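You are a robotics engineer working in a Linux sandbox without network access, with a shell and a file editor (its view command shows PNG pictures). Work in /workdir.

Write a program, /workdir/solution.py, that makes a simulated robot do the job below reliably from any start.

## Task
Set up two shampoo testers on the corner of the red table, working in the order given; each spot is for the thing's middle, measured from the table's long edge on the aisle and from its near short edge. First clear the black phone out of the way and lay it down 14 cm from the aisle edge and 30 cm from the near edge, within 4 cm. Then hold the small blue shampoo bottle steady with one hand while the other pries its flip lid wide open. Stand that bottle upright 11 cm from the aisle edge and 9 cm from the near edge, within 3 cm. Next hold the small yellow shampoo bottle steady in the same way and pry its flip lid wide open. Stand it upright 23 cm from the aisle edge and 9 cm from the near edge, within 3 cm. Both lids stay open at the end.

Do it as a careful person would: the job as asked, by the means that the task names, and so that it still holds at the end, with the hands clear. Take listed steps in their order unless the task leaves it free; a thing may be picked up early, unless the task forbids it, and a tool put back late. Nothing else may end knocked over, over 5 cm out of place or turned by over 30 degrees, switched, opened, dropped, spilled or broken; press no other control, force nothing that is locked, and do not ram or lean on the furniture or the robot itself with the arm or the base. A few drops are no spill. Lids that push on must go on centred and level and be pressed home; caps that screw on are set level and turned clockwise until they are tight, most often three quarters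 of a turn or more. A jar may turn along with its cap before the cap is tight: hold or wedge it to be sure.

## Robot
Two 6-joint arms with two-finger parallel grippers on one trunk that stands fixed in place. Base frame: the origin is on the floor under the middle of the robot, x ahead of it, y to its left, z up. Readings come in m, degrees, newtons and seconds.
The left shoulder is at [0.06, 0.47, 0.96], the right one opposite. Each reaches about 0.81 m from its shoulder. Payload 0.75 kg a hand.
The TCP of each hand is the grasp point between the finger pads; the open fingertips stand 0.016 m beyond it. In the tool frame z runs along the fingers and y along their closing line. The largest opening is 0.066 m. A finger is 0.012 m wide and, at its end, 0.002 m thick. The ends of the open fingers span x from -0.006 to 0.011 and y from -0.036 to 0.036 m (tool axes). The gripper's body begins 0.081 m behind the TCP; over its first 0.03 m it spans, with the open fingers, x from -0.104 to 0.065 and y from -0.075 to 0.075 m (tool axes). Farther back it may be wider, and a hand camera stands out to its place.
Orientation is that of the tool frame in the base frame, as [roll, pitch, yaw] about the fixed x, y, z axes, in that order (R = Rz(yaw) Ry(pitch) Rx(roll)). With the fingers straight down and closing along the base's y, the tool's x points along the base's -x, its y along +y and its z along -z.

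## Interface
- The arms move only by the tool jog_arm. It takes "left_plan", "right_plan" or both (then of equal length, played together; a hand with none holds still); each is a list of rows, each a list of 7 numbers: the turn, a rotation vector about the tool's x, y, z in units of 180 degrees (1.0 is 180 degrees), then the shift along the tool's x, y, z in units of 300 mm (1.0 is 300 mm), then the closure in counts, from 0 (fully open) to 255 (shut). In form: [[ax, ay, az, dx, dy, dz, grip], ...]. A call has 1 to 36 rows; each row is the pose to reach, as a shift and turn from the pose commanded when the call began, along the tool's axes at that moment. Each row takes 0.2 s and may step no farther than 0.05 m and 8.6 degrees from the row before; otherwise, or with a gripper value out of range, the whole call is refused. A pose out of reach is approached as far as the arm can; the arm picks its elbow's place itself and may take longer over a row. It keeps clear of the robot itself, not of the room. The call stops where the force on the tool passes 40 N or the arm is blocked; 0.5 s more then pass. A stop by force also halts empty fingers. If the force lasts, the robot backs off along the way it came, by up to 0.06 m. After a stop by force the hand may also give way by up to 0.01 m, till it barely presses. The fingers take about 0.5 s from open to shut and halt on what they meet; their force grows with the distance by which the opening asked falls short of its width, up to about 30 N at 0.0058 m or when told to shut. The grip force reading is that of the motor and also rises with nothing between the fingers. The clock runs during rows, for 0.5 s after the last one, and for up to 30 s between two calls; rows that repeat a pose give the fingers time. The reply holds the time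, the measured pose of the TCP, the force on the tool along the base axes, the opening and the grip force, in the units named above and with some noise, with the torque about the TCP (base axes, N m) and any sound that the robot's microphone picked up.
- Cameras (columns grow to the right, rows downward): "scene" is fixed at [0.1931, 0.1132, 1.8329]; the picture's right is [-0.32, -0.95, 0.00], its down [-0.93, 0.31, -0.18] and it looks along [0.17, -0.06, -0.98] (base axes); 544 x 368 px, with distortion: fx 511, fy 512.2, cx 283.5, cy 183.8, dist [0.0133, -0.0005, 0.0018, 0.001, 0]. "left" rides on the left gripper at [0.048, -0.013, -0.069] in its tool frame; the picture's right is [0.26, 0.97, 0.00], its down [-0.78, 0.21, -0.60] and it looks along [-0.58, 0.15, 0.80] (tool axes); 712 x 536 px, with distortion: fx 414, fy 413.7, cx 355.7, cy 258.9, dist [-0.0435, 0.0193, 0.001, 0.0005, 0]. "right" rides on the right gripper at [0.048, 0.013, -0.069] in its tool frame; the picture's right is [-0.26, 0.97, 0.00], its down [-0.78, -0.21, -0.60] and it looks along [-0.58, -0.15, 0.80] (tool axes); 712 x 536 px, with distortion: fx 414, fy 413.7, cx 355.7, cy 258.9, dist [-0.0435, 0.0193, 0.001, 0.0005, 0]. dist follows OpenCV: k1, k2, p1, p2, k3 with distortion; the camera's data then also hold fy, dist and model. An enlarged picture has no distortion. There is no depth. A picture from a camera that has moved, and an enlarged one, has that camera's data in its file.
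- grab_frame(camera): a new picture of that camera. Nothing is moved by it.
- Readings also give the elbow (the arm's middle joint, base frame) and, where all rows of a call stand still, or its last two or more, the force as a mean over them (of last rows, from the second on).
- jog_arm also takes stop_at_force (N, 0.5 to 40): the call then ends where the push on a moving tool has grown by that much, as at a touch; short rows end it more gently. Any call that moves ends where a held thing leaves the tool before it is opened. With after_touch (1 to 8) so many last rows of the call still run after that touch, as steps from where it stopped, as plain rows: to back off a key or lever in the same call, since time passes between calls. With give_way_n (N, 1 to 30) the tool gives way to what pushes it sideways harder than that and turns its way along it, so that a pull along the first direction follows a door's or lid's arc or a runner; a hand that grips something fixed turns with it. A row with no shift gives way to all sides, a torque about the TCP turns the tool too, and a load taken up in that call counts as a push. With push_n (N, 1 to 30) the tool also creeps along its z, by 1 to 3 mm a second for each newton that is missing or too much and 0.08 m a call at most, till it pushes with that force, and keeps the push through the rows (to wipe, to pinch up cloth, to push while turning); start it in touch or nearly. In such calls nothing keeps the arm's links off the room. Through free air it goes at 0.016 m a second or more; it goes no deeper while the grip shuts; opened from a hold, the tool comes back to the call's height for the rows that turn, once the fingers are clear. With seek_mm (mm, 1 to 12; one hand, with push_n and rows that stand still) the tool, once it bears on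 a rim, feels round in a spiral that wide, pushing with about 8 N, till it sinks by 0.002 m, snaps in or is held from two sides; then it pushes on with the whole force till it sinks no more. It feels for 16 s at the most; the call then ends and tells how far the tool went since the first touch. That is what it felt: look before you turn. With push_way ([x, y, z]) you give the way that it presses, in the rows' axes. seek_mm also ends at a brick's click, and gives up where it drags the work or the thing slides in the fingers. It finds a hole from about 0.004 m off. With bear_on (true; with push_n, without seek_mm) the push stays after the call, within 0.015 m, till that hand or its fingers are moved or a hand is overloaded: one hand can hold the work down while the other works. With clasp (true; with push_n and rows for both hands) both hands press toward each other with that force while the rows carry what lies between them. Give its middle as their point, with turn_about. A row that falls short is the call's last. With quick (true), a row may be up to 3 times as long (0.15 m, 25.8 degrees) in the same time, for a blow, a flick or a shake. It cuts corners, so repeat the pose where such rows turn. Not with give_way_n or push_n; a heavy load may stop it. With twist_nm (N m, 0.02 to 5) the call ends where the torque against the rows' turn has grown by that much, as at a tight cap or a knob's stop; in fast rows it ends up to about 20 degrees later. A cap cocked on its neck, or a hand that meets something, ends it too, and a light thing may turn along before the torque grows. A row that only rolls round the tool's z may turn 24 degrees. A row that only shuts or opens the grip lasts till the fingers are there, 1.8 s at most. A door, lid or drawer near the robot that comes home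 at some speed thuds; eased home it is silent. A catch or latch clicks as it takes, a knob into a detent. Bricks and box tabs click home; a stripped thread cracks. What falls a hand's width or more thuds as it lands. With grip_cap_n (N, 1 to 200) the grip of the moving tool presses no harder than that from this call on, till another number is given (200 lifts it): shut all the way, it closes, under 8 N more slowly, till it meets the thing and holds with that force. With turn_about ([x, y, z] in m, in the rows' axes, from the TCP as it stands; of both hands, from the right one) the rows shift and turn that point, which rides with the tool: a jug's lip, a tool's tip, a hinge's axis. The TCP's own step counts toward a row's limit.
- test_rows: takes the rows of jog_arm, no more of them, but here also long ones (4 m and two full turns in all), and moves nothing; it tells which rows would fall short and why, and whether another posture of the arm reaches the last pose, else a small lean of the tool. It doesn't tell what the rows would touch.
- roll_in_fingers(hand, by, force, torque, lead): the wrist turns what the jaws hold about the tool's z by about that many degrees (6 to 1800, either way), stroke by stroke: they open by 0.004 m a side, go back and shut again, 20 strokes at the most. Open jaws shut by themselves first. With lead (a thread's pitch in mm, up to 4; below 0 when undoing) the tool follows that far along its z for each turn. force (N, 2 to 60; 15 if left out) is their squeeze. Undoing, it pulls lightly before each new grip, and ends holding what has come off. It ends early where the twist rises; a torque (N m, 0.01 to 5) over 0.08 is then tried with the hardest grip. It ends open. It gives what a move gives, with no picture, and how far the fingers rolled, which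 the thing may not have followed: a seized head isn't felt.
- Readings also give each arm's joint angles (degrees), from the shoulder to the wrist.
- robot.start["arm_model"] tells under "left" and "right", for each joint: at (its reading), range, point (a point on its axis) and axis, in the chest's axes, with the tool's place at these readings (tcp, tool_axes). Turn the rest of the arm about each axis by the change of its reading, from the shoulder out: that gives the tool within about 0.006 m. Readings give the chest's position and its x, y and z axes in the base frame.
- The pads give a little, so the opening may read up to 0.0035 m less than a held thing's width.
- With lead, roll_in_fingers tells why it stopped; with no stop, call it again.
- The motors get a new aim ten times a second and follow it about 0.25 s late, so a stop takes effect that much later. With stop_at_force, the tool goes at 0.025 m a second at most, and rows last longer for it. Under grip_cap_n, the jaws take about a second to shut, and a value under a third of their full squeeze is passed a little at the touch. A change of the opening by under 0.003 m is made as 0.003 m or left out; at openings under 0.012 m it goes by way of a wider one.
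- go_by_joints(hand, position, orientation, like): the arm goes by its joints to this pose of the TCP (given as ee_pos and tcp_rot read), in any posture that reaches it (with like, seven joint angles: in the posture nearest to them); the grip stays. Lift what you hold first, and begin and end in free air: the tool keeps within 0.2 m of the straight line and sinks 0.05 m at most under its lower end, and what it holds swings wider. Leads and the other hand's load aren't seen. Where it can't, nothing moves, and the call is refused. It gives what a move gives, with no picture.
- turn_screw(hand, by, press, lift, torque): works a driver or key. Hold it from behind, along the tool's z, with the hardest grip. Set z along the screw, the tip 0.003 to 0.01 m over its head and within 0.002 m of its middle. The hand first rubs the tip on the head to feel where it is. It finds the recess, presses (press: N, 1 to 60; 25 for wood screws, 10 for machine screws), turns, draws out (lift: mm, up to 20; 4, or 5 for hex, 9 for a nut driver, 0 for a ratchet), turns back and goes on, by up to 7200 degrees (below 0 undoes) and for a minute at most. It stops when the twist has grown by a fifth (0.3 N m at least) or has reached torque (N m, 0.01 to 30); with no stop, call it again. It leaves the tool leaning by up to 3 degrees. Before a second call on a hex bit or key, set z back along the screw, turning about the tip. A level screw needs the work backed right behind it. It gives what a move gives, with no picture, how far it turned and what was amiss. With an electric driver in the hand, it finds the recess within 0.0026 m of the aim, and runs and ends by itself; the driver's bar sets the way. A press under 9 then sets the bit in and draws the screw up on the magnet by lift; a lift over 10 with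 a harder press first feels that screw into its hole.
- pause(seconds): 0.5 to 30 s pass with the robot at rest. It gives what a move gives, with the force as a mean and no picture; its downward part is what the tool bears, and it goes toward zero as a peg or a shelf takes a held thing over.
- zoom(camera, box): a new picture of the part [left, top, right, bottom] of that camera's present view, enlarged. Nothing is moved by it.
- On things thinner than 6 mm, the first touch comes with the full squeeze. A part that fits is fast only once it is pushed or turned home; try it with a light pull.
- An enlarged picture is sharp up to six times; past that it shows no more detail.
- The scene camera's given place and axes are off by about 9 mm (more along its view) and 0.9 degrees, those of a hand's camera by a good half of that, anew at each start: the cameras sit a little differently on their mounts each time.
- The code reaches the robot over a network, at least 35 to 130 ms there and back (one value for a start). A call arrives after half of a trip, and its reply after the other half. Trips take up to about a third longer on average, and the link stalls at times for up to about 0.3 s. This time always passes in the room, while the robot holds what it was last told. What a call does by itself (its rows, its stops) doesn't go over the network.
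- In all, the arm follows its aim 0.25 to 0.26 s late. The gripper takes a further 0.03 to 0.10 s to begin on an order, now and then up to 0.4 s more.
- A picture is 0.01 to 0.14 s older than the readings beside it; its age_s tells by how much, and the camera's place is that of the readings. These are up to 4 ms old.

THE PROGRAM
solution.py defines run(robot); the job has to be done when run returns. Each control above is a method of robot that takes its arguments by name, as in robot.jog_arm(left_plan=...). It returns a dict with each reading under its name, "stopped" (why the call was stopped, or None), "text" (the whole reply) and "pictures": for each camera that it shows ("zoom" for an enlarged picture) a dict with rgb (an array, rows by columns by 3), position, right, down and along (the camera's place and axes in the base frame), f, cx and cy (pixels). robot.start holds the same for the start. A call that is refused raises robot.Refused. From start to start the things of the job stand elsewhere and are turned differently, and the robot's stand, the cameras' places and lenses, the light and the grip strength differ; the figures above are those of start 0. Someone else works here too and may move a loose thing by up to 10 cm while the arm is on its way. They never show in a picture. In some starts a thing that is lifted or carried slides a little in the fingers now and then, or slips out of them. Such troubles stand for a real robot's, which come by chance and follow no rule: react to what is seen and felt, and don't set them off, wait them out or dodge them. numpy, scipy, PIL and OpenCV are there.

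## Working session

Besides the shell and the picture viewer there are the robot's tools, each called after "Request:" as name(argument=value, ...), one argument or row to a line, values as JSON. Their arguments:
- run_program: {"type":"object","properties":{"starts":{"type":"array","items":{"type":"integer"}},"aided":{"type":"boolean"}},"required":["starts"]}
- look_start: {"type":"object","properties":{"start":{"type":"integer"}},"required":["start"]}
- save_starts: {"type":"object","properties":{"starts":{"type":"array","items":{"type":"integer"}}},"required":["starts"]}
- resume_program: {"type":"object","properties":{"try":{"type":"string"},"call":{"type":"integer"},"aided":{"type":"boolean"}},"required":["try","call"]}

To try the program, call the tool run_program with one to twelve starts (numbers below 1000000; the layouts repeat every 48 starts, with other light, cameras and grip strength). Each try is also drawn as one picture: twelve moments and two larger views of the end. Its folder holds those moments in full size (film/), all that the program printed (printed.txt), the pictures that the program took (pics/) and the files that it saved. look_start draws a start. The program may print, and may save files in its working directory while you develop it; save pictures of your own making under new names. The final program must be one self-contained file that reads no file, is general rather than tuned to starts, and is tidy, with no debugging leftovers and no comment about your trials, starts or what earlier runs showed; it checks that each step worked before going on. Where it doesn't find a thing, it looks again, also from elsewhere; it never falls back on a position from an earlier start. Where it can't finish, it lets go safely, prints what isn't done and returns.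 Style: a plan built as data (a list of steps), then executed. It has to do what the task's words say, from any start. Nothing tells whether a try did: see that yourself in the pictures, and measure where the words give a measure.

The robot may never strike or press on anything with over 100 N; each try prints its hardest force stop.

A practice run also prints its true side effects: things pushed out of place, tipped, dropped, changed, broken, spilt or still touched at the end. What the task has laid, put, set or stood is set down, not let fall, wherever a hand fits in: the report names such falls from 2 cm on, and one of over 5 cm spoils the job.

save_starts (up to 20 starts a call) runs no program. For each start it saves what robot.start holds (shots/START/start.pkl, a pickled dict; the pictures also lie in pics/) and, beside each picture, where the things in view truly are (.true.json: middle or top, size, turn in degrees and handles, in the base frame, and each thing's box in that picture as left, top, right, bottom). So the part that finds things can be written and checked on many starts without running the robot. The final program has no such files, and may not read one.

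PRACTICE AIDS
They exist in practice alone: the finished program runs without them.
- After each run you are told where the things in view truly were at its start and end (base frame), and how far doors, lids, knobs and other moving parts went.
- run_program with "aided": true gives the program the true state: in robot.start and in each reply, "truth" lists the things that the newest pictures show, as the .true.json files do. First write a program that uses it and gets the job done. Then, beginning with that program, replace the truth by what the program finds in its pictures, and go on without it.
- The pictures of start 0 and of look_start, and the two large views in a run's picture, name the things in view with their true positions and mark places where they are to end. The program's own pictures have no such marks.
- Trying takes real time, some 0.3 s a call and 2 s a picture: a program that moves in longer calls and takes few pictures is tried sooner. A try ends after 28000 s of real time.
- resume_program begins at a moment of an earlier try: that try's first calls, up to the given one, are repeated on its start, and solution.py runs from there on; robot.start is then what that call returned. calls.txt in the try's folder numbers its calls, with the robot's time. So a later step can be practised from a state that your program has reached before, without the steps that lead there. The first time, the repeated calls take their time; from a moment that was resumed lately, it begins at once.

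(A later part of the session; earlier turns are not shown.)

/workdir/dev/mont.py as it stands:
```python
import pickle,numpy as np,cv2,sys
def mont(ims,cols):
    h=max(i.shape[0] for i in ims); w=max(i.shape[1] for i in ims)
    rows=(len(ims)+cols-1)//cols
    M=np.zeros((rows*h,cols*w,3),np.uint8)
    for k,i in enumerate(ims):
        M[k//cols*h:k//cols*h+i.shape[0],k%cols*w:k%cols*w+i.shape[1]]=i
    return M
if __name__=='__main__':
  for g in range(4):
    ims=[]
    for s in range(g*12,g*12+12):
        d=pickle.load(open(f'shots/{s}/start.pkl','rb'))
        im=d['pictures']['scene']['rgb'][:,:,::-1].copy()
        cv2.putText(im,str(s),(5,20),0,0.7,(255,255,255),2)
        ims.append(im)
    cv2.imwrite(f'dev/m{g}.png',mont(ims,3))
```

Request:
run_program(
  starts=[0],
  aided=true,
)

```text
start 0: the program ran to its end; ended at 251 s after 145 calls; force stops 0; side effects: none; picture: runs/013_start0/film.png
truly, at the start (base frame, m): black phone middle [0.429, -0.018, 0.754], turned -129.0 degrees; red table front corner top [0.58, 0.01, 0.75], turned -90.0 degrees; shampoo bottle middle [0.38, 0.165, 0.84], turned -90.0 degrees; blue shampoo flip lid middle [0.38, 0.165, 0.935], turned to -0.0 degrees (shut 0.0, open 150.0); shampoo bottle middle [0.52, 0.165, 0.835], turned -90.0 degrees; yellow shampoo flip lid middle [0.52, 0.165, 0.925], turned to -0.0 degrees (shut 0.0, open 150.0); snack pouch middle [0.47, 0.302, 0.783], turned -90.0 degrees; snack pouch middle [0.436, 0.472, 0.786], turned -89.0 degrees; black phone side key middle [0.425, -0.064, 0.754], slid to -0.0 (shut 0.0, open 0.001); small snack pouch middle [0.521, 0.299, 0.76], turned -90.0 degrees; black phone volume key middle [0.478, -0.009, 0.754], slid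 to -0.0 (shut 0.0, open 0.001); small snack pouch middle [0.521, 0.469, 0.765], turned -90.0 degrees
truly, at the end (base frame, m): black phone middle [0.588, -0.012, 0.754], turned -125.0 degrees; red table front corner top [0.58, 0.01, 0.75], turned -90.0 degrees; shampoo bottle middle [0.382, -0.05, 0.84], turned -69.0 degrees; blue shampoo flip lid middle [0.411, -0.039, 0.934], turned to 150.0 degrees (shut 0.0, open 150.0); shampoo bottle middle [0.381, 0.07, 0.835], turned -101.0 degrees; yellow shampoo flip lid middle [0.411, 0.064, 0.924], turned to 150.0 degrees (shut 0.0, open 150.0); snack pouch middle [0.436, 0.472, 0.786], turned -89.0 degrees; snack pouch middle [0.412, 0.65, 0.766], turned -88.0 degrees; snack pouch middle [0.555, 0.675, 0.827], turned -90.0 degrees; small snack pouch middle [0.521, 0.469, 0.765], turned -90.0 degrees; snack pouch middle [0.47, 0.302, 0.783], turned -90.0 degrees
truly, parts that move: blue shampoo flip lid turns from 0 (shut) to 150 (open) degrees: -0 at the start, -0 to 150 on the way, 150 at the end; yellow shampoo flip lid turns from 0 (shut) to 150 (open) degrees: -0 at the start, -0 to 150 on the way, 150 at the end; black phone side key slides from 0 (shut) to 1 (open) mm: -0 at the start, -0 to -0 on the way, -0 at the end; black phone volume key slides from 0 (shut) to 1 (open) mm: -0 at the start, -0 to -0 on the way, -0 at the end; controller small key slides from 0 (shut) to 2 (open) mm: -0 at the start, -0 to -0 on the way, -0 at the end; controller key slides from 0 (shut) to 2 (open) mm: -0 at the start, -0 to -0 on the way, -0 at the end; controller thumb stick turns from -20 (shut) to 20 (open) degrees: 0 at the start, 0 to 0 on the way, 0 at the end
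All steps are done.
```

```bash
cd /workdir/runs; d=$(ls -d 0*_start0 | tail -1); echo $d; grep -v "jog" $d/log.txt | cut -c1-200
```

```text
013_start0
[0] survey  t 0.0
[2] find ['table'] t 3.6
[3]   look scene t0.86  tab [0. 0.]
[3] find ['phone', 'blue', 'yellow'] t 3.6
[4]   look scene t0.87 p0.80 b0.68 y0.76  p(138,142,52)e[-1,0,1] b(90,324,-89)e[-0,-1,1] y(229,324,-90)e[-1,-1,0] tab [0.2 0. ]
[5]   look scene t- p- b0.67 y-  p(138,142,52)e[-1,0,1] b(90,324,-90)e[-0,-1,-0] y(229,324,-89)e[-1,-1,1] tab [0.6 0. ]
[6]   look scene t- p- b- y0.72  p(138,142,52)e[-1,0,1] b(90,324,-90)e[-0,-1,-0] y(229,324,-91)e[-1,-1,-0] tab [0.6 0.3]
[8]   look left t0.85 p0.79 b0.60 y0.82  p(138,142,52)e[-1,0,1] b(90,325,-90)e[-0,-0,-0] y(229,325,-91)e[-1,-0,-1] tab [0.8 0.3]
[10]   look left t0.63 p0.82 b0.67 y0.69  p(138,143,52)e[-1,1,1] b(89,325,-90)e[-1,-0,-0] y(229,325,-90)e[-1,-0,-0] tab [0.8 0.3]
[12]   look left t0.84 p0.78 b0.56 y0.79  p(138,142,52)e[-1,0,1] b(89,325,-90)e[-1,0,-0] y(229,325,-90)e[-1,-0,-0] tab [0.8 0.3]
[15]   look right t0.83 p0.84 b- y0.54  p(138,142,52)e[-1,0,1] b(89,325,-90)e[-1,0,-0] y(229,325,-90)e[-1,0,-1] tab [0.8 0.2]
[17]   look right t0.85 p0.82 b0.59 y0.54  p(138,142,52)e[-1,0,1] b(89,325,-90)e[-1,0,-0] y(229,325,-90)e[-1,0,-1] tab [0.9 0.2]
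[19]   look right t0.83 p0.82 b0.50 y0.70  p(138,142,52)e[-1,-0,1] b(89,325,-90)e[-1,0,-0] y(229,325,-90)e[-1,0,-1] tab [0.9 0.2]
[21]   look scene t0.87 p0.79 b0.69 y0.77  p(138,142,52)e[-1,-0,1] b(89,325,-90)e[-1,0,-0] y(229,325,-90)e[-1,0,-1] tab [1.1 0.2]
[21] slide phone t 30.6
[21] reach_for phone right az20 p46 o46 (14,14,52)>(30,14,52) c1.0 t 30.6
[26]   look scene t0.87 p0.85 b0.71 y0.78  p(138,142,52)e[-1,-0,1] b(90,325,-90)e[-0,0,-0] y(230,325,-90)e[-0,0,-1] tab [1.4 0.4]
[27]   look right t0.86 p0.81 b- y0.28  p(139,140,52)e[-0,-2,0] b(90,325,-90)e[-0,-0,-0] y(230,325,-90)e[-0,-0,-1] tab [1.4 0.4]
[32] survey  t 50.1
[37]   look scene t0.87 p0.86 b0.70 y0.78  p(297,149,56)e[-1,1,1] b(90,325,-90)e[-0,-0,-0] y(230,325,-90)e[-0,0,-1] tab [1.7 0.6]
[38]   look scene t- p- b0.66 y-  p(297,149,56)e[-1,1,1] b(89,325,-90)e[-1,-0,-0] y(229,325,-90)e[-1,0,-1] tab [2.1 0.6]
[39]   look scene t- p0.84 b- y0.72  p(297,149,56)e[-1,1,1] b(89,325,-90)e[-1,-0,-0] y(229,325,-91)e[-1,-0,-1] tab [2.1 0.8]
[39] open blue t 58.4
[39] carry blue left az-90 p15 o66 (9,33,-90)>(10,22,-75) c0.8 t 58.4
[39] reach_for blue left az-90 p15 o66 (9,33,-90)>(10,22,-75) c0.8 t 58.4
[43]   look scene t0.87 p0.86 b0.70 y0.79  p(297,149,56)e[-1,1,1] b(90,325,-90)e[-0,-0,-0] y(230,325,-91)e[-0,0,-1] tab [2.4 0.9]
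[44]   look left t0.83 p0.84 b0.57 y0.39  p(297,149,56)e[-1,1,1] b(89,325,-91)e[-1,0,-1] y(229,325,-91)e[-1,0,-1] tab [2.4 0.9]
[47] check_hold (0.0361, 30.1) t 74.2
[49] check_hold (0.0361, 29.5) t 79.3
[50] pry blue t 81.1
[56]   look scene t- p- b0.65 y0.55  p(297,149,56)e[-1,1,1] b(100,219,-74)e[-1,-1,-0] y(229,325,-91)e[-1,-0,-1] tab [2.7 0.9]
[57]   look right t- p- b0.48 y-  p(297,149,56)e[-1,1,1] b(99,219,-74)e[-2,-1,-0] y(229,325,-91)e[-1,-0,-1] tab [2.7 0.9]
[64] check_hold (0.0361, 29.9) t 110.6
[66]   lid blue 150.0 150.0
[68] stand blue t 115.7
[68] carry blue left az-74 p15 o66 (10,22,-74)>(9,11,-70) c0.5 t 115.7
[68] check_hold (0.0361, 30.1) t 115.7
[70] check_hold (0.0361, 30.3) t 121.0
[71] survey  t 122.8
[77]   look scene t0.86 p0.86 b0.67 y0.78  p(297,149,56)e[-1,1,1] b(91,110,-68,L150)e[-1,0,1,l150] y(229,325,-91)e[-1,-0,-1] tab [2.7 1. ]
[78]   look scene t0.62 p0.78 b0.59 y-  p(297,148,56)e[-1,0,1] b(91,109,-68,L150)e[-1,-1,1,l150] y(229,324,-91)e[-1,-1,-1] tab [2.7 1. ]
[78]   lid blue 140.0 150.0
[79]   look scene t- p0.82 b- y0.72  p(297,148,56)e[-1,0,1] b(91,109,-68,L140)e[-1,-1,1,l150] y(229,324,-90)e[-1,-1,-1] tab [2.7 1.3]
[79] open yellow t 134.2
[79] carry yellow left az-90 p40 o66 (23,33,-90)>(14,26,-75) c0.7 t 134.2
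[79] reach_for yellow left az-90 p40 o66 (23,33,-90)>(14,26,-75) c0.7 t 134.2
[84]   look scene t0.85 p0.86 b0.66 y0.78  p(297,149,56)e[-1,1,1] b(92,109,-68,L140)e[-0,-1,1,l150] y(229,325,-90)e[-1,-0,-1] tab [2.7 1.4]
[85]   look left t0.72 p0.78 b0.47 y0.56  p(297,148,56)e[-1,0,1] b(92,109,-67,L140)e[-0,-1,2,l150] y(229,324,-90)e[-1,-1,-1] tab [2.7 1.4]
[91] check_hold (0.0354, 29.9) t 155.3
[93] check_hold (0.0354, 30.1) t 160.7
[94] survey  t 162.5
[100]   look scene t0.86 p0.86 b0.67 y0.77  p(297,149,56)e[-1,1,1] b(92,109,-67,L140)e[-0,-1,2,l150] y(142,254,-75)e[0,-0,-1] tab [2.7 1.8]
[101]   look scene t0.74 p0.77 b0.55 y-  p(297,148,56)e[-1,0,1] b(92,109,-67,L140)e[-0,-1,2,l150] y(142,254,-75)e[0,-0,-1] tab [2.7 1.8]
[101]   lid blue 140.0 150.0
[102]   look scene t- p0.76 b- y0.73  p(297,148,56)e[-1,0,1] b(92,109,-67,L140)e[-0,-1,2,l150] y(141,253,-74)e[-1,-1,1] tab [2.7 2.1]
[102] open yellow t 171.5
[102] carry yellow left az-74 p15 o66 (14,25,-74)>(14,26,-75) c0.3 t 171.5
[102] reach_for yellow left az-74 p15 o66 (14,25,-74)>(14,26,-75) c0.3 t 171.5
[107]   look scene t0.85 p0.86 b0.69 y0.74  p(297,148,56)e[-1,0,1] b(92,109,-67,L140)e[-0,-1,2,l150] y(142,253,-74)e[-0,-1,1] tab [2.7 2.4]
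[108]   look left t0.82 p0.83 b0.56 y0.41  p(297,148,56)e[-1,0,1] b(92,109,-67,L140)e[-0,-1,2,l150] y(142,253,-74)e[-0,-1,1] tab [2.7 2.4]
[113] check_hold (0.0338, 29.9) t 192.2
[115] check_hold (0.0338, 29.8) t 195.5
[116] pry yellow t 197.3
[120]   look scene t- p0.74 b- y0.71  p(297,148,56)e[-1,0,1] b(92,109,-67,L140)e[-0,-1,2,l150] y(138,254,-74)e[-2,-1,2,t1] tab [2.7 2.6]
[121]   look right t- p- b- y0.51  p(297,148,56)e[-1,0,1] b(92,109,-67,L140)e[-0,-1,2,l150] y(139,254,-74)e[-1,-1,1,t1] tab [2.7 2.6]
[130] check_hold (0.0338, 30.6) t 228.3
[132]   lid yellow 150.0 150.0
[134] stand yellow t 233.6
[134] carry yellow left az-74 p15 o66 (14,25,-74)>(9,23,-100) c0.4 t 233.6
[134] check_hold (0.0338, 30.1) t 233.6
[136] check_hold (0.0338, 29.8) t 237.9
[137] survey  t 239.9
[143]   look scene t0.85 p0.86 b0.68 y0.81  p(297,148,56)e[-1,0,1] b(92,109,-67,L140)e[-0,-1,2,l150] y(90,229,-100,L150)e[-1,-1,1,l150] tab [2.7 2.6]
[144]   look scene t0.79 p0.77 b0.55 y0.75  p(297,148,56)e[-1,0,1] b(92,109,-67,L140)e[-0,-1,2,l150] y(90,229,-101,L150)e[-1,-1,0,l150] tab [2.7 2.6]
[144]   lid blue 140.0 150.0
[145]   look scene t- p- b0.43 y0.69  p(297,148,56)e[-1,0,1] b(92,109,-67,L140)e[-0,-1,2,l150] y(90,229,-100,L150)e[-1,-1,1,l150] tab [2.7 2.6]
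[145]   lid yellow 150.0 150.0
```

View /workdir/runs/013_start0/film.png

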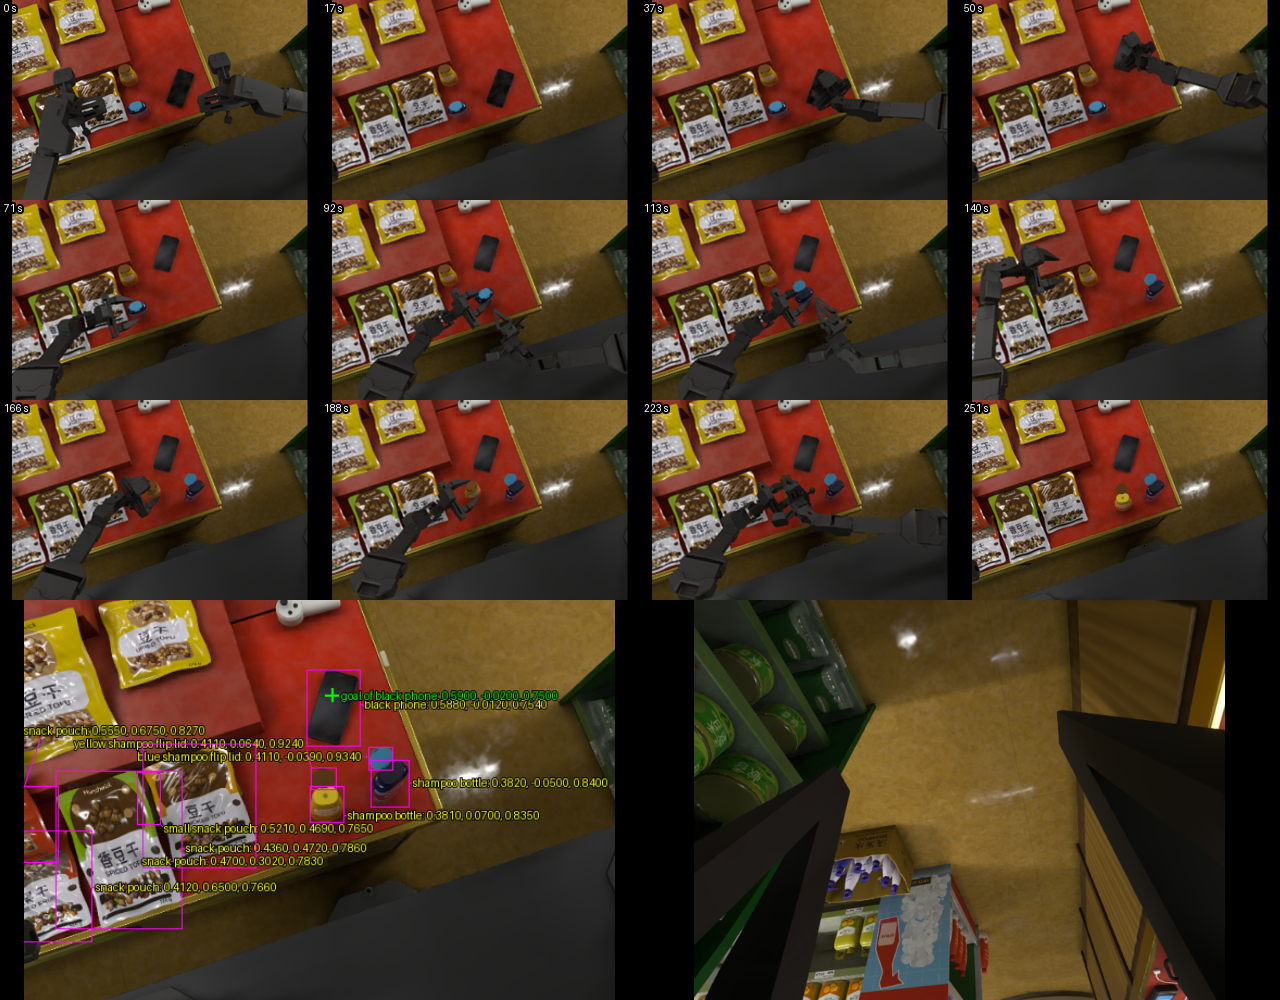

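```bash
cd /workdir; d=runs/013_start0; python3 - <<'EOF'
import cv2,sys
sys.path.insert(0,'dev')
from mont import mont
d='runs/013_start0/'
ims=[cv2.resize(cv2.imread(d+f),(450,320),interpolation=cv2.INTER_AREA) for f in ['v057_right.jpg','lid065_scene.jpg','lid066_right.jpg','v121_right.jpg','lid131_scene.jpg','lid132_right.jpg','v144_scene.jpg','v145_scene.jpg','v108_left.jpg']]
cv2.imwrite('dev/v.png',mont(ims,3))
EOF
grep -E "^\[(2[7-9]|3[0-3]|5[7-9]|6[0-4]|12[2-9]|130)\].*jog" $d/log.txt; sed -n '28,34p;58,66p' $d/calls.txt | cut -c1-110
```

```text
[28]     jog right 4 [0.4252, -0.0183, 0.8145] [4.2, 8.6, -2.7] 0.046
[29]     jog right 7 [0.4267, -0.0207, 0.7792] [0.8, 3.0, -1.6] 0.046
[30]     jog right 4 [0.4268, -0.0204, 0.7814] [1.3, 5.2, -1.7] 0.046
[31]     jog right 6 [0.43, -0.0173, 0.7764] [-2.5, -4.9, 7.0] 0.0462
[32]     jog right 19 [0.5901, -0.0183, 0.7766] [-4.2, -3.7, 5.1] 0.046
[33]     jog right 6 [0.5892, -0.019, 0.8184] [-6.3, -6.4, -0.5] 0.046
[58]     jog right 4 [0.3175, 0.0455, 0.9282] [0.0, 0.0, -1.4] 0.0
[59]     jog right 6 [0.3518, 0.0535, 0.9285] [0.2, -0.8, -2.0] 0.0
[60]     jog right 4 [0.3518, 0.0534, 0.9288] [-0.1, 0.2, -3.5] 0.0
[61]     jog right 22 [0.3777, 0.0614, 0.9619] [-1.5, 1.8, 0.1] 0.0
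[62]     jog right 24 [0.4117, 0.0708, 0.9483] [-3.9, -4.2, -2.1] 0.0
[63]     jog right 12 [0.317, 0.043, 0.9291] [0.7, -2.2, -1.1] 0.0
[64]     jog right 4 [0.317, 0.043, 0.9295] [0.6, -1.2, -0.9] 0.066
[122]     jog right 4 [0.3572, 0.0795, 0.9196] [0.7, 3.6, -2.2] 0.0
[123]     jog right 6 [0.389, 0.0879, 0.9175] [0.4, 1.8, -2.4] 0.0
[124]     jog right 4 [0.3898, 0.088, 0.9221] [-3.3, -12.7, 0.0] 0.0
[125]     jog right 4 [0.3894, 0.0891, 0.9183] [-0.2, 0.5, -1.8] 0.0
[126]     jog right 4 [0.3898, 0.0886, 0.9231] [-3.9, -13.6, 1.8] 0.0
[127]     jog right 23 [0.4187, 0.0963, 0.9535] [3.7, 10.5, 1.6] 0.0
[128]     jog right 25 [0.4507, 0.1054, 0.9382] [-1.3, 5.0, -0.1] 0.0
[129]     jog right 12 [0.3549, 0.0791, 0.9171] [2.0, 12.2, -3.9] 0.0
[130]     jog right 4 [0.355, 0.0787, 0.9167] [-1.3, -1.8, 0.2] 0.066
28 40.6 s jog_arm
29 42.6 s jog_arm
30 44.0 s jog_arm
31 45.7 s jog_arm
32 50.1 s jog_arm
33 51.9 s jog_arm
34 54.5 s jog_arm
58 92.3 s jog_arm
59 94.1 s jog_arm
60 95.5 s jog_arm
61 100.5 s jog_arm
62 105.8 s jog_arm
63 108.8 s jog_arm
64 110.6 s jog_arm
65 110.7 s zoom
66 110.8 s grab_frame
```

View /workdir/dev/v.png

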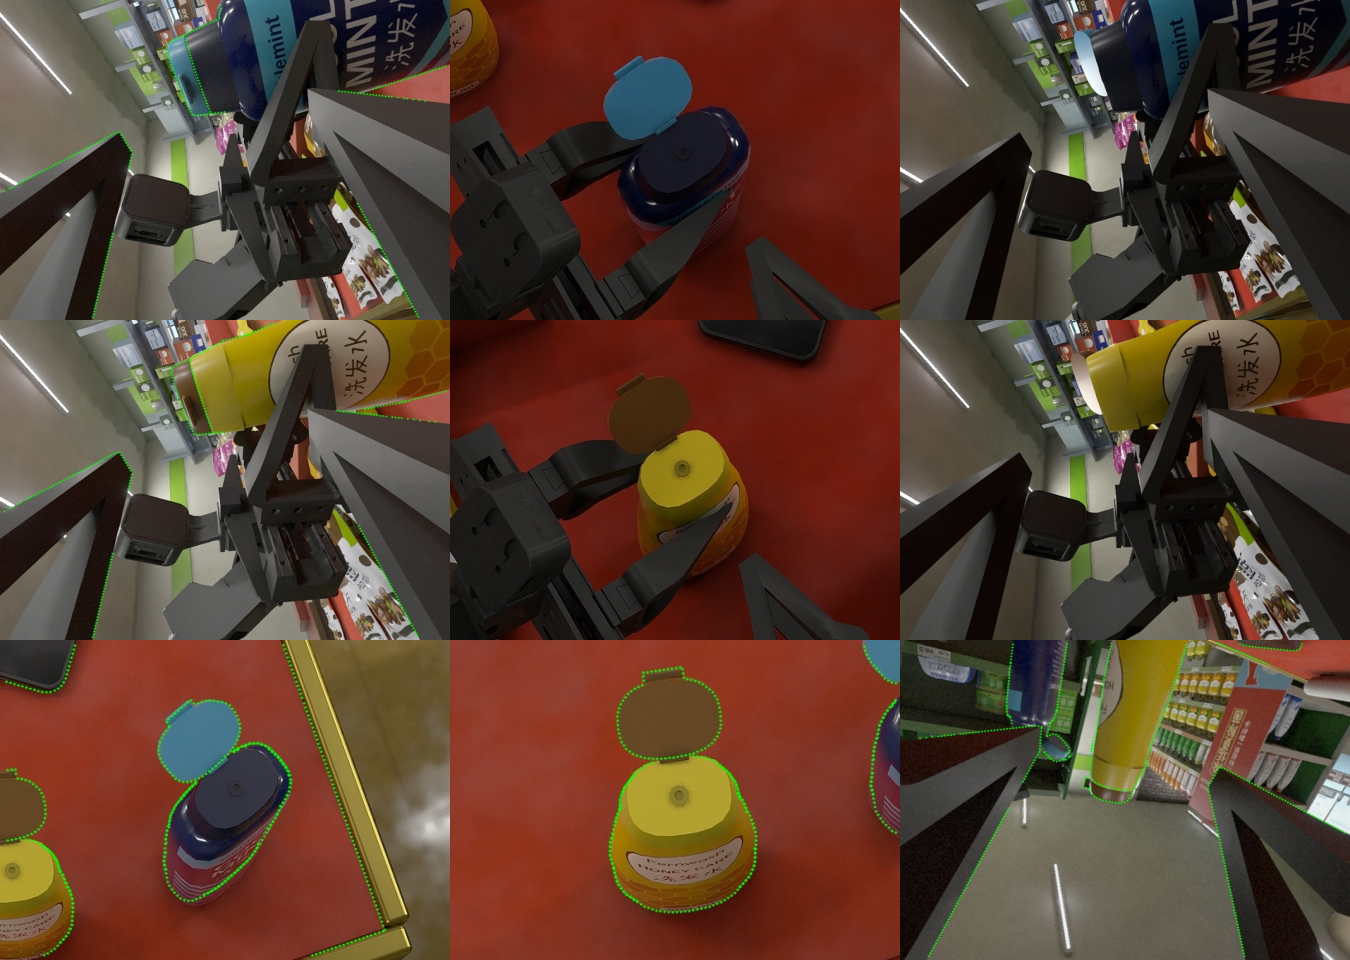

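```bash
cd /workdir; export OMP_NUM_THREADS=1; (python3 dev/test_plan.py "range(0,48,2)" > /tmp/a.txt 2>&1 & python3 dev/test_plan.py "range(1,48,2)" > /tmp/b.txt 2>&1; wait); cat /tmp/a.txt /tmp/b.txt | sort -n | sed 's/ o66//g; s/ n0//g; s/ ->/>/g' | awk '{ if ($0 ~ /UNFIN/ || $0 ~ /c[3-9]\./ || gsub(/\|/,"|")>6) print }'; cat /tmp/a.txt /tmp/b.txt | awk '{print $2}' | sort -n | tail -3
```

```text
2 9s | p:r p65 o46>30,14,-86 c0.8 | b:l p15 o54>14,18,-75 c4.0 PRY -90 0.0 | b:l p15 o54>9,11,-80 c0.8 !!! there is no clear way for the yellow UNFINISHED
6 10s | b:lF p15>6,28,-45 c0.6 | p:l p55 o46 n1>30,14,-60 c2.4 | b:lF p15>10,18,-45 c0.7 PRY -90 0.0 | b:lF p15>9,11,-70 c0.5 | y:l p90>10,29,-45 c1.0 | y:lF p15>10,29,-45 c0.3 PRY -90 0.0 | y:lF p15>9,23,-80 c0.5
14 21s | b:lF p15>6,33,-45 c0.6 | p:l p46 o46 n1>30,13,-119 c5.6 | b:lF p15>10,22,-45 c0.8 PRY -90 0.0 | b:lF p15>9,11,-50 c0.5 | y:l p70>10,29,-45 c0.9 | y:lF p15>10,29,-45 c0.4 PRY -90 0.0 | y:lF p15>9,23,-80 c0.5
15 16s | p:r p65 o46 n1>30,14,176 c1.0 | b:l p15 o54>6,22,-75 c4.4 PRY -90 0.0 | b:l p15 o54>8,11,-80 c4.1 | y:l p90>14,26,-75 c0.9 | y:l p15>14,26,-75 c0.3 PRY -90 0.0 | y:l p15>9,23,-100 c0.4
16 8s | p:r p65 o46>30,14,55 c0.7 | b:l p20 o54>6,26,-75 c1.6 PRY -90 0.2 | b:l p20 o54>9,11,-70 c1.0 | y:l p20>14,29,-60 c3.6 PRY -90 0.2 | y:l p20>9,23,-80 c0.5
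19 8s | p:r p65 o46>30,14,-50 c0.9 | b:l p15>10,18,-75 c0.7 PRY -90 0.0 | b:l p15>9,11,-100 c0.5 | y:l p20>14,26,-75 c3.6 PRY -90 0.2 | y:l p20>9,23,-100 c0.4
21 6s | p:l p55 o46 n1>30,14,108 c4.0 | b:l p20>10,18,-75 c0.6 PRY -90 0.2 | b:l p20>9,11,-100 c0.5 | y:lF p15>10,29,-45 c0.9 PRY -90 0.0 | y:lF p15>9,23,-80 c0.5
23 18s | b:r p15>6,33,-90 c1.3 | p:r p65 o46>30,14,177 c1.0 | b:l p15>10,26,-75 c0.8 PRY -90 0.0 | b:l p15>9,11,-80 c0.6 | y:l p70>6,32,-60 c1.6 | y:lF p15>10,29,-75 c0.5 PRY -90 0.0 | y:lF p15>9,23,-100 c0.5
31 9s | p:r p65 o46>30,14,-71 c0.9 | b:l p20>10,18,-75 c0.6 PRY -90 0.2 | b:l p20>9,11,-90 c0.5 | y:l p20>14,26,-75 c3.4 PRY -90 0.2 | y:l p20>9,23,-100 c0.4
32 10s | p:r p65 o46>30,14,77 c0.9 | b:l p15 o54>6,26,-75 c3.9 PRY -90 0.0 | b:lF p15>9,11,-40 c0.7 | y:l p20>14,26,-75 c2.4 PRY -90 0.2 | y:l p20>9,23,-100 c0.4
35 8s | p:r p55 o46>30,14,-86 c0.8 | b:l p20 o54>14,22,-60 c3.8 PRY -90 0.2 | b:l p20 o54>9,11,-70 c0.9 | y:lF p20>10,29,-60 c1.1 PRY -90 0.2 | y:lF p20>9,23,-100 c0.5
36 13s | p:r p55 o46>30,14,-107 c1.1 | b:l p70>14,15,-60 c0.5 | b:lF p15>14,15,-60 c0.3 PRY -90 0.0 | b:lF p15>9,11,-90 c0.5 | y:l p40>10,29,-60 c1.0 | y:lF p15>10,29,-60 c0.4 PRY -90 0.1 | y:lF p15>9,23,-100 c0.5
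37 12s | p:r p55 o46>30,14,-64 c0.8 | b:l p70>10,18,-60 c0.5 | b:lF p15>14,15,-45 c0.5 PRY -90 0.0 | b:lF p15>9,11,-80 c0.5 | y:l p82>10,29,-60 c1.2 | y:lF p15>10,29,-60 c0.4 PRY -90 0.1 | y:lF p15>9,23,-100 c0.5
39 8s | p:r p65 o46>30,14,149 c0.8 | b:lF p15>10,18,-45 c0.7 PRY -90 0.0 | b:lF p15>9,11,-70 c0.5 | y:l p20>14,26,-75 c3.5 PRY -90 0.2 | y:l p20>9,23,-100 c0.4
45 20s | p:r p65 o46>30,14,110 c0.9 | b:r p15 o54>10,22,-75 c2.5 | b:l p15>14,15,-75 c0.6 PRY -90 0.0 | b:l p15>9,11,-90 c0.4 | y:l p40>14,29,-75 c0.7 | y:l p20>14,26,-75 c0.4 PRY -90 0.2 | y:l p20>9,23,-100 c0.4
46 9s | p:r p55 o46>30,14,60 c1.0 | b:l p15>10,18,-75 c0.7 PRY -90 0.0 | b:l p15>9,11,-90 c0.5 !!! there is no clear way for the yellow UNFINISHED
19s
20s
21s
```

```bash
cd /workdir && wc -l src/*.py && cat src/a_head.py
```

```text
  182 src/a_head.py
  165 src/b_arm.py
  147 src/c_view.py
  239 src/d_world.py
  253 src/e_plan.py
  331 src/f_job.py
 1317 total
"""Sets up two shampoo testers on the corner of the red table.

The program fits outline models of the table, the phone, the bottles and its own fingers to the
pictures. One estimate holds the places of the things together with the errors of the cameras and
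of the joints, so every look also calibrates the robot. Moves are chosen by a search over grips
and routes that checks reach and clearance.

Lengths are in metres and angles in degrees. A pose is a 4 x 4 matrix in the base frame. A place
is (x, y, yaw) on the table top. A spot is (from the near edge, from the aisle edge).
"""
import itertools
from collections import namedtuple

import cv2
import numpy as np
from scipy.ndimage import maximum_filter
from scipy.spatial.transform import Rotation

Step = namedtuple("Step", "action thing spot tolerance words")

PLAN = [
    Step("slide", "phone", (0.30, 0.14), 0.04, "lay the phone at its spot"),
    Step("open", "blue", (0.09, 0.11), None, "hold the blue bottle and pry its lid open"),
    Step("stand", "blue", (0.09, 0.11), 0.03, "stand the blue bottle at its spot"),
    Step("open", "yellow", (0.09, 0.23), None, "hold the yellow bottle and pry its lid open"),
    Step("stand", "yellow", (0.09, 0.23), 0.03, "stand the yellow bottle at its spot"),
]
MOST_TRIES = 10


class Trouble(Exception):
    """Something did not go as expected; the step may be tried again."""


# ---------------------------------------------------------------- geometry

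UP = np.array([0.0, 0.0, 1.0])


def wrap(angle):
    return (np.asarray(angle) + 180) % 360 - 180


def heading(angle):
    return np.array([np.cos(np.radians(angle)), np.sin(np.radians(angle)), 0.0])


def shift(x=0.0, y=0.0, z=0.0):
    pose = np.eye(4)
    pose[:3, 3] = x, y, z
    return pose


def turn(x=0.0, y=0.0, z=0.0):
    """The pose of a rotation vector."""
    pose = np.eye(4)
    pose[:3, :3] = cv2.Rodrigues(np.radians([x, y, z]))[0]
    return pose


def turn_of(pose):
    return Rotation.from_matrix(pose[:3, :3]).as_rotvec(degrees=True)


def inverse(pose):
    return np.linalg.inv(pose)


def apply(pose, points):
    return np.asarray(points) @ pose[:3, :3].T + pose[:3, 3]


def pointing(azimuth, pitch, roll=0):
    """The tool pointing along an azimuth, pitched down; at roll 0 its camera is underneath."""
    return turn(z=azimuth) @ turn(y=90 + pitch) @ turn(z=roll)


def line(poses, stride, swivel=7):
    """Straight ways through the poses in small steps, without the first pose."""
    path = []
    for a, b in zip(poses, poses[1:]):
        way, spin = b[:3, 3] - a[:3, 3], turn_of(inverse(a) @ b)
        count = int(max(1, np.ceil(np.linalg.norm(way) / stride), np.ceil(np.linalg.norm(spin) / swivel)))
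        path += [shift(*way * t) @ a @ turn(*spin * t) for t in np.arange(1, count + 1) / count]
    return path


def grid(*axes):
    return np.stack(np.meshgrid(*axes, indexing="ij"), -1).reshape(-1, len(axes)).astype(float)


def oval(half_x, half_y, z, power, count=24):
    angles = np.arange(count) * 2 * np.pi / count
    unit = np.c_[np.cos(angles), np.sin(angles)]
    return np.c_[np.sign(unit) * abs(unit) ** (2 / power) * [half_x, half_y], np.full(count, z)]


# ---------------------------------------------------------------- shapes

COLOURS = {
    "red": (160, 40, 30), "black": (28, 28, 28), "navy": (22, 22, 55), "cyan": (75, 155, 195),
    "yellow": (170, 130, 15), "brown": (110, 70, 35), "grey": (35, 35, 35), "white": (190, 185, 180),
}
KINDS = list(COLOURS)

# A bottle's x is its wide axis; the lid's tab points along -y and its hinge lies at +y.
# Sections are (height, half width, half thickness) in millimetres.
Bottle = namedtuple("Bottle", "body lid power sections lid_top")
BOTTLES = {
    "blue": Bottle("navy", "cyan", 3.05,
                   [(0, 26, 14), (40, 29.1, 19), (110, 33.8, 19.6), (148, 34.7, 19.5), (159, 32, 18.3),
                    (162, 24.4, 16.6), (180, 22.2, 15.3)], (20.5, 13.8)),
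    "yellow": Bottle("yellow", "brown", 2.25,
                     [(0, 29, 18.8), (25, 32.8, 20.2), (65, 32.7, 20.1), (110, 28.3, 19.7), (140, 24.2, 17.3),
                      (152, 24.6, 18), (170, 20.7, 15)], (19, 13.3)),
}
LID_THICKNESS = 0.010
LID_POWER = 2.6
HINGE = 0.015
TAB = ((-0.008, 0.008), (-0.018, -0.014), (0.006, 0.008))
PHONE = np.array([0.074, 0.154, 0.009])
PHONE_CORNER = 0.012
TRIM = 0.021
THINGS = ("phone", *BOTTLES)

FULL_OPENING = 0.066
FINGERTIP = np.array([0.004, 0.0, 0.0156])
# Sections of a finger: (z, x from, x to, inner face, outer face), the faces counted from the pad.
FINGER = ((0.0156, -0.0011, 0.0088, -0.0005, 0.0012), (-0.055, -0.026, 0.023, 0.0062, 0.0318))
# The rail, the bracket opposite the camera, the camera and the wrist, in the tool's axes.
HAND_BOXES = (
    ((-0.033, 0.033), (-0.075, 0.075), (-0.111, -0.081)),
    ((-0.110, -0.030), (-0.024, 0.024), (-0.150, -0.097)),
    ((0.030, 0.066), (-0.028, 0.028), (-0.095, -0.066)),
    ((-0.036, 0.036), (-0.034, 0.034), (-0.225, -0.111)),
)

# From the table's corner: the free part of the top, and the goods, the step and the controller.
FREE_TOP = ((0.0, 0.46), (0.0, 0.40))
FURNISHING = (
    ((0.075, 0.17), (0.38, 1.2), (-0.1, 0.05)),
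    ((0.17, 0.29), (0.38, 1.2), (-0.1, 0.08)),
    ((0.29, 1.0), (0.32, 1.2), (-0.1, 0.075)),
    ((0.46, 0.60), (0.04, 0.22), (-0.1, 0.07)),
)
ROBOT_BOARD = ((-0.3, 0.18), (-0.7, 0.7), (0.0, 0.83))


def neck_height(name):
    return BOTTLES[name].sections[-1][0] / 1000


def lid_pose(name, angle):
    """The frame of the lid's underside in the bottle's frame."""
    return shift(0, HINGE, neck_height(name)) @ turn(x=-angle) @ shift(y=-HINGE)


def convex_parts(name):
    """A thing as (colour, corner points) in its own frame; a bottle's last two are lid and tab."""
    if name == "phone":
        arc = np.array([heading(a)[:2] for a in np.linspace(0, 90, 5)])
        quarter = PHONE[:2] / 2 + PHONE_CORNER * (arc - 1)
        rim = np.concatenate([quarter * signs for signs in grid((1, -1), (1, -1))])
        return [("black", np.concatenate([np.insert(rim, 2, z, 1) for z in (0.001, PHONE[2] - 0.001)]))]
    bottle = BOTTLES[name]
    sections = np.array(bottle.sections) / 1000
    rings = [oval(a, b, z, bottle.power) for z, a, b in sections[:-1]]
    rings.append(oval(*sections[-1, 1:], sections[-1, 0], LID_POWER))
    lid = np.r_[rings[-1] * [1, 1, 0], oval(*np.array(bottle.lid_top) / 1000, LID_THICKNESS, LID_POWER)]
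    return [(bottle.body, np.r_[a, b]) for a, b in zip(rings, rings[1:])] + [(bottle.lid, lid), (bottle.lid, grid(*TAB))]


PARTS = {name: convex_parts(name) for name in THINGS}
TABLE_EDGES = [("red", np.array(ends)) for a, b in itertools.pairwise(np.linspace(TRIM, 0.45, 7))
               for ends in ([(b, TRIM, 0), (a, TRIM, 0)], [(TRIM, a, 0), (TRIM, b, 0)])]


def finger_corners(opening):
    return [np.concatenate([grid((x0, x1), (side * (opening / 2 + inner), side * (opening / 2 + outer)), (z,))
                            for z, x0, x1, inner, outer in FINGER]) for side in (1, -1)]
```

```bash
cd /workdir && cat src/b_arm.py
```

```text
# ---------------------------------------------------------------- arms

class Link:
    """The robot's controls, with the newest readings."""

    def __init__(self, robot):
        self.robot = robot
        self.readings = dict(robot.start)

    def call(self, control, **arguments):
        try:
            reply = getattr(self.robot, control)(**arguments)
        except self.robot.Refused as refusal:
            raise Trouble(f"{control} was refused: {refusal}") from None
        self.readings.update(reply)
        return reply


class Arm:
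    """One arm: its kinematics, and moves in true poses that allow for its soft, sticky joints.

    The joint angles are those of the six turning joints, in the sense of a right arm.
    """

    def __init__(self, link, side):
        self.link, self.side = link, side
        model, chest = link.readings["arm_model"][side], link.readings["chest position"]
        points = np.array(model["point"]) + chest
        sense = round(model["axis"][0][2])
        self.senses = np.array([sense, 1, 1, sense, 1, sense])
        self.shoulder = points[1]
        upper_arm = points[3] - points[1]
        self.upper_length = np.linalg.norm(upper_arm)
        self.fore_length = np.linalg.norm(points[5] - points[3])
        self.hand_length = np.linalg.norm(np.array(model["tcp"]) + chest - points[5])
        lean = np.degrees(np.arctan2(upper_arm @ heading(sense * model["at"][0]), upper_arm[2]))
        self.crook = lean - model["at"][1]
        self.limits = np.delete(np.array(model["range"]), 2, 0)
        self.mount = inverse(self.read_pose()) @ camera_pose(link.readings["pictures"][side])
        self.error = np.zeros(9)            # offsets of the joints, then of the shoulder
        self.trim = np.zeros((2, 6))        # learnt lag of each joint, going down and going up
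        self.aim = self.read_pose()
        self.closure = 0

    def read(self, key):
        return self.link.readings[f"{self.side}_{key}"]

    def read_pose(self):
        pose = shift(*self.read("ee_pos"))
        pose[:3, :3] = Rotation.from_euler("xyz", self.read("tcp_rot"), degrees=True).as_matrix()
        return pose

    def flipped(self):
        return self.read("joint angles")[5] < 0

    def elbow_and_wrist(self, joints):
        out = heading(joints[0])
        upper, fore = np.radians([joints[1] + self.crook, joints[1] + joints[2]])
        elbow = self.shoulder + self.upper_length * (np.sin(upper) * out + np.cos(upper) * UP)
        return elbow, elbow + self.fore_length * (np.sin(fore) * out + np.cos(fore) * UP)

    def forward(self, joints):
        forearm = turn(z=joints[0]) @ turn(y=joints[1] + joints[2])
        hand = turn(z=joints[3]) @ turn(y=joints[4]) @ turn(z=joints[5]) @ shift(z=self.hand_length)
        return shift(*self.elbow_and_wrist(joints)[1]) @ forearm @ hand

    def solve(self, pose, flipped):
        """The joint angles for a pose; out of reach, those of the stretched arm."""
        x, y, z = pose[:3, 3] - self.hand_length * pose[:3, 2] - self.shoulder
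        upper, fore = self.upper_length, self.fore_length
        bend = np.arccos(np.clip((x * x + y * y + z * z - upper ** 2 - fore ** 2) / (2 * upper * fore), -1, 1))
        lean = np.arctan2(np.hypot(x, y), z) - np.arctan2(fore * np.sin(bend), upper + fore * np.cos(bend))
        base, lean, bend = np.degrees([np.arctan2(y, x), lean, bend])
        hand = (turn(z=base) @ turn(y=lean + bend)).T @ pose
        a, b, c = np.degrees([np.arctan2(hand[1, 2], hand[0, 2]), np.arccos(np.clip(hand[2, 2], -1, 1)),
                              np.arctan2(hand[2, 1], -hand[2, 0])])
        wrist = wrap([a + 180, -b, c + 180]) if flipped else [a, b, c]
        return np.array([base, lean - self.crook, bend + self.crook, *wrist])

    def joints(self):
        return self.solve(self.read_pose(), self.flipped())

    def true_pose(self, joints, error=None):
        error = self.error if error is None else error
        return shift(*error[6:9]) @ self.forward(joints + error[:6])

    def pose(self):
        return self.true_pose(self.joints())

    def joints_for(self, pose, flipped):
        """What the joints must read for the tool to be truly at the pose."""
        return self.solve(shift(*-self.error[6:]) @ pose, flipped) - self.error[:6]

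    def manages(self, path, flipped):
        """Whether the arm can follow the path well inside its limits, its wrist never straight."""
        joints = np.array([self.joints_for(pose, flipped) for pose in path])
        inside = (joints > self.limits[:, 0] + 6).all() and (joints < self.limits[:, 1] - 6).all()
        smooth = (abs(np.diff(joints, axis=0)) < 60).all()
        return inside and smooth and joints[:, 2].min() > self.crook + 13 and abs(joints[:, 4]).min() > 15

    def command(self, joints, way):
        """The pose to command so that joints that come along `way` (-1, 0 or 1 each) stop there."""
        elbow, wrist = self.elbow_and_wrist(joints)
        centre = 0.25 * elbow + 0.35 * wrist + 0.4 * self.forward(joints)[:3, 3]
        lever = (centre - self.shoulder) @ heading(joints[0])
        falling = np.array([0.15, 6.4 * lever, 0.9, 0, 0, 0]) + self.trim[0]
        rising = np.array([-0.15, 0.05, -0.1, 0, 0, 0]) + self.trim[1]
        return self.forward(joints - (falling * (1 - way) + rising * (1 + way)) / 2)

    def send(self, aims):
        aims = line([self.aim, *aims], 0.048, 8.3)
        for first in range(0, len(aims), 36):
            batch = aims[first:first + 36]
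            steps = [inverse(self.aim) @ aim for aim in batch]
            rows = [[*(turn_of(step) / 180).tolist(), *(step[:3, 3] / 0.3).tolist(), self.closure] for step in steps]
            reply = self.link.call("jog_arm", **{f"{self.side}_plan": rows})
            self.aim = batch[-1]
            if reply["stopped"] or "out of reach" in reply["text"]:
                self.aim = self.command(self.joints(), np.zeros(6))
                raise Trouble(f"the {self.side} arm stopped: {reply['stopped'] or 'out of reach'}")

    def follow(self, path, free=False):
        """Moves along the poses, one a row. In free air, what it misses the end by is learnt."""
        last, way, aims = self.joints(), np.zeros(6), []
        for pose in path:
            joints = self.joints_for(pose, self.flipped())
            moved = abs(joints - last) > 0.07
            way, last = np.where(moved, np.sign(joints - last), way), np.where(moved, joints, last)
            aims.append(self.command(joints, way))
        self.send(aims + [aims[-1], aims[-1], self.command(joints, np.zeros(6))])
        if free:
            self.trim += 0.5 * np.clip(self.joints() - joints, -0.4, 0.4) * [way < 0, way > 0]

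    def move(self, *poses, stride=0.025, free=False):
        self.follow(line([self.pose(), *poses], stride), free)

    def settle(self, pose, stride=0.025):
        """Moves through free air to a pose, and corrects until the tool is there."""
        for _ in range(4):
            self.move(pose, stride=stride, free=True)
            if np.linalg.norm(self.pose()[:3, 3] - pose[:3, 3]) < 0.0012:
                break

    def swing(self, joints):
        aim = self.command(joints, np.zeros(6))
        angles = Rotation.from_matrix(aim[:3, :3]).as_euler("xyz", degrees=True)
        reply = self.link.call("go_by_joints", hand=self.side, position=aim[:3, 3].tolist(),
                               orientation=angles.tolist(), like=np.insert(joints * self.senses, 2, 0).tolist())
        self.aim = aim
        if reply["stopped"]:
            self.aim = self.command(self.joints(), np.zeros(6))
            raise Trouble(f"the {self.side} arm stopped: {reply['stopped']}")

    def fingers(self, opening):
        closure = int(round(255 * (1 - opening / FULL_OPENING)))
        if closure != self.closure:
            self.closure = closure
            self.send([self.aim] * 4)

    def links(self, joints):
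        """The upper arm and the forearm as (from, to, half thickness)."""
        elbow, wrist = self.elbow_and_wrist(joints)
        return (self.shoulder, elbow, 0.045), (elbow, wrist, 0.035)
```

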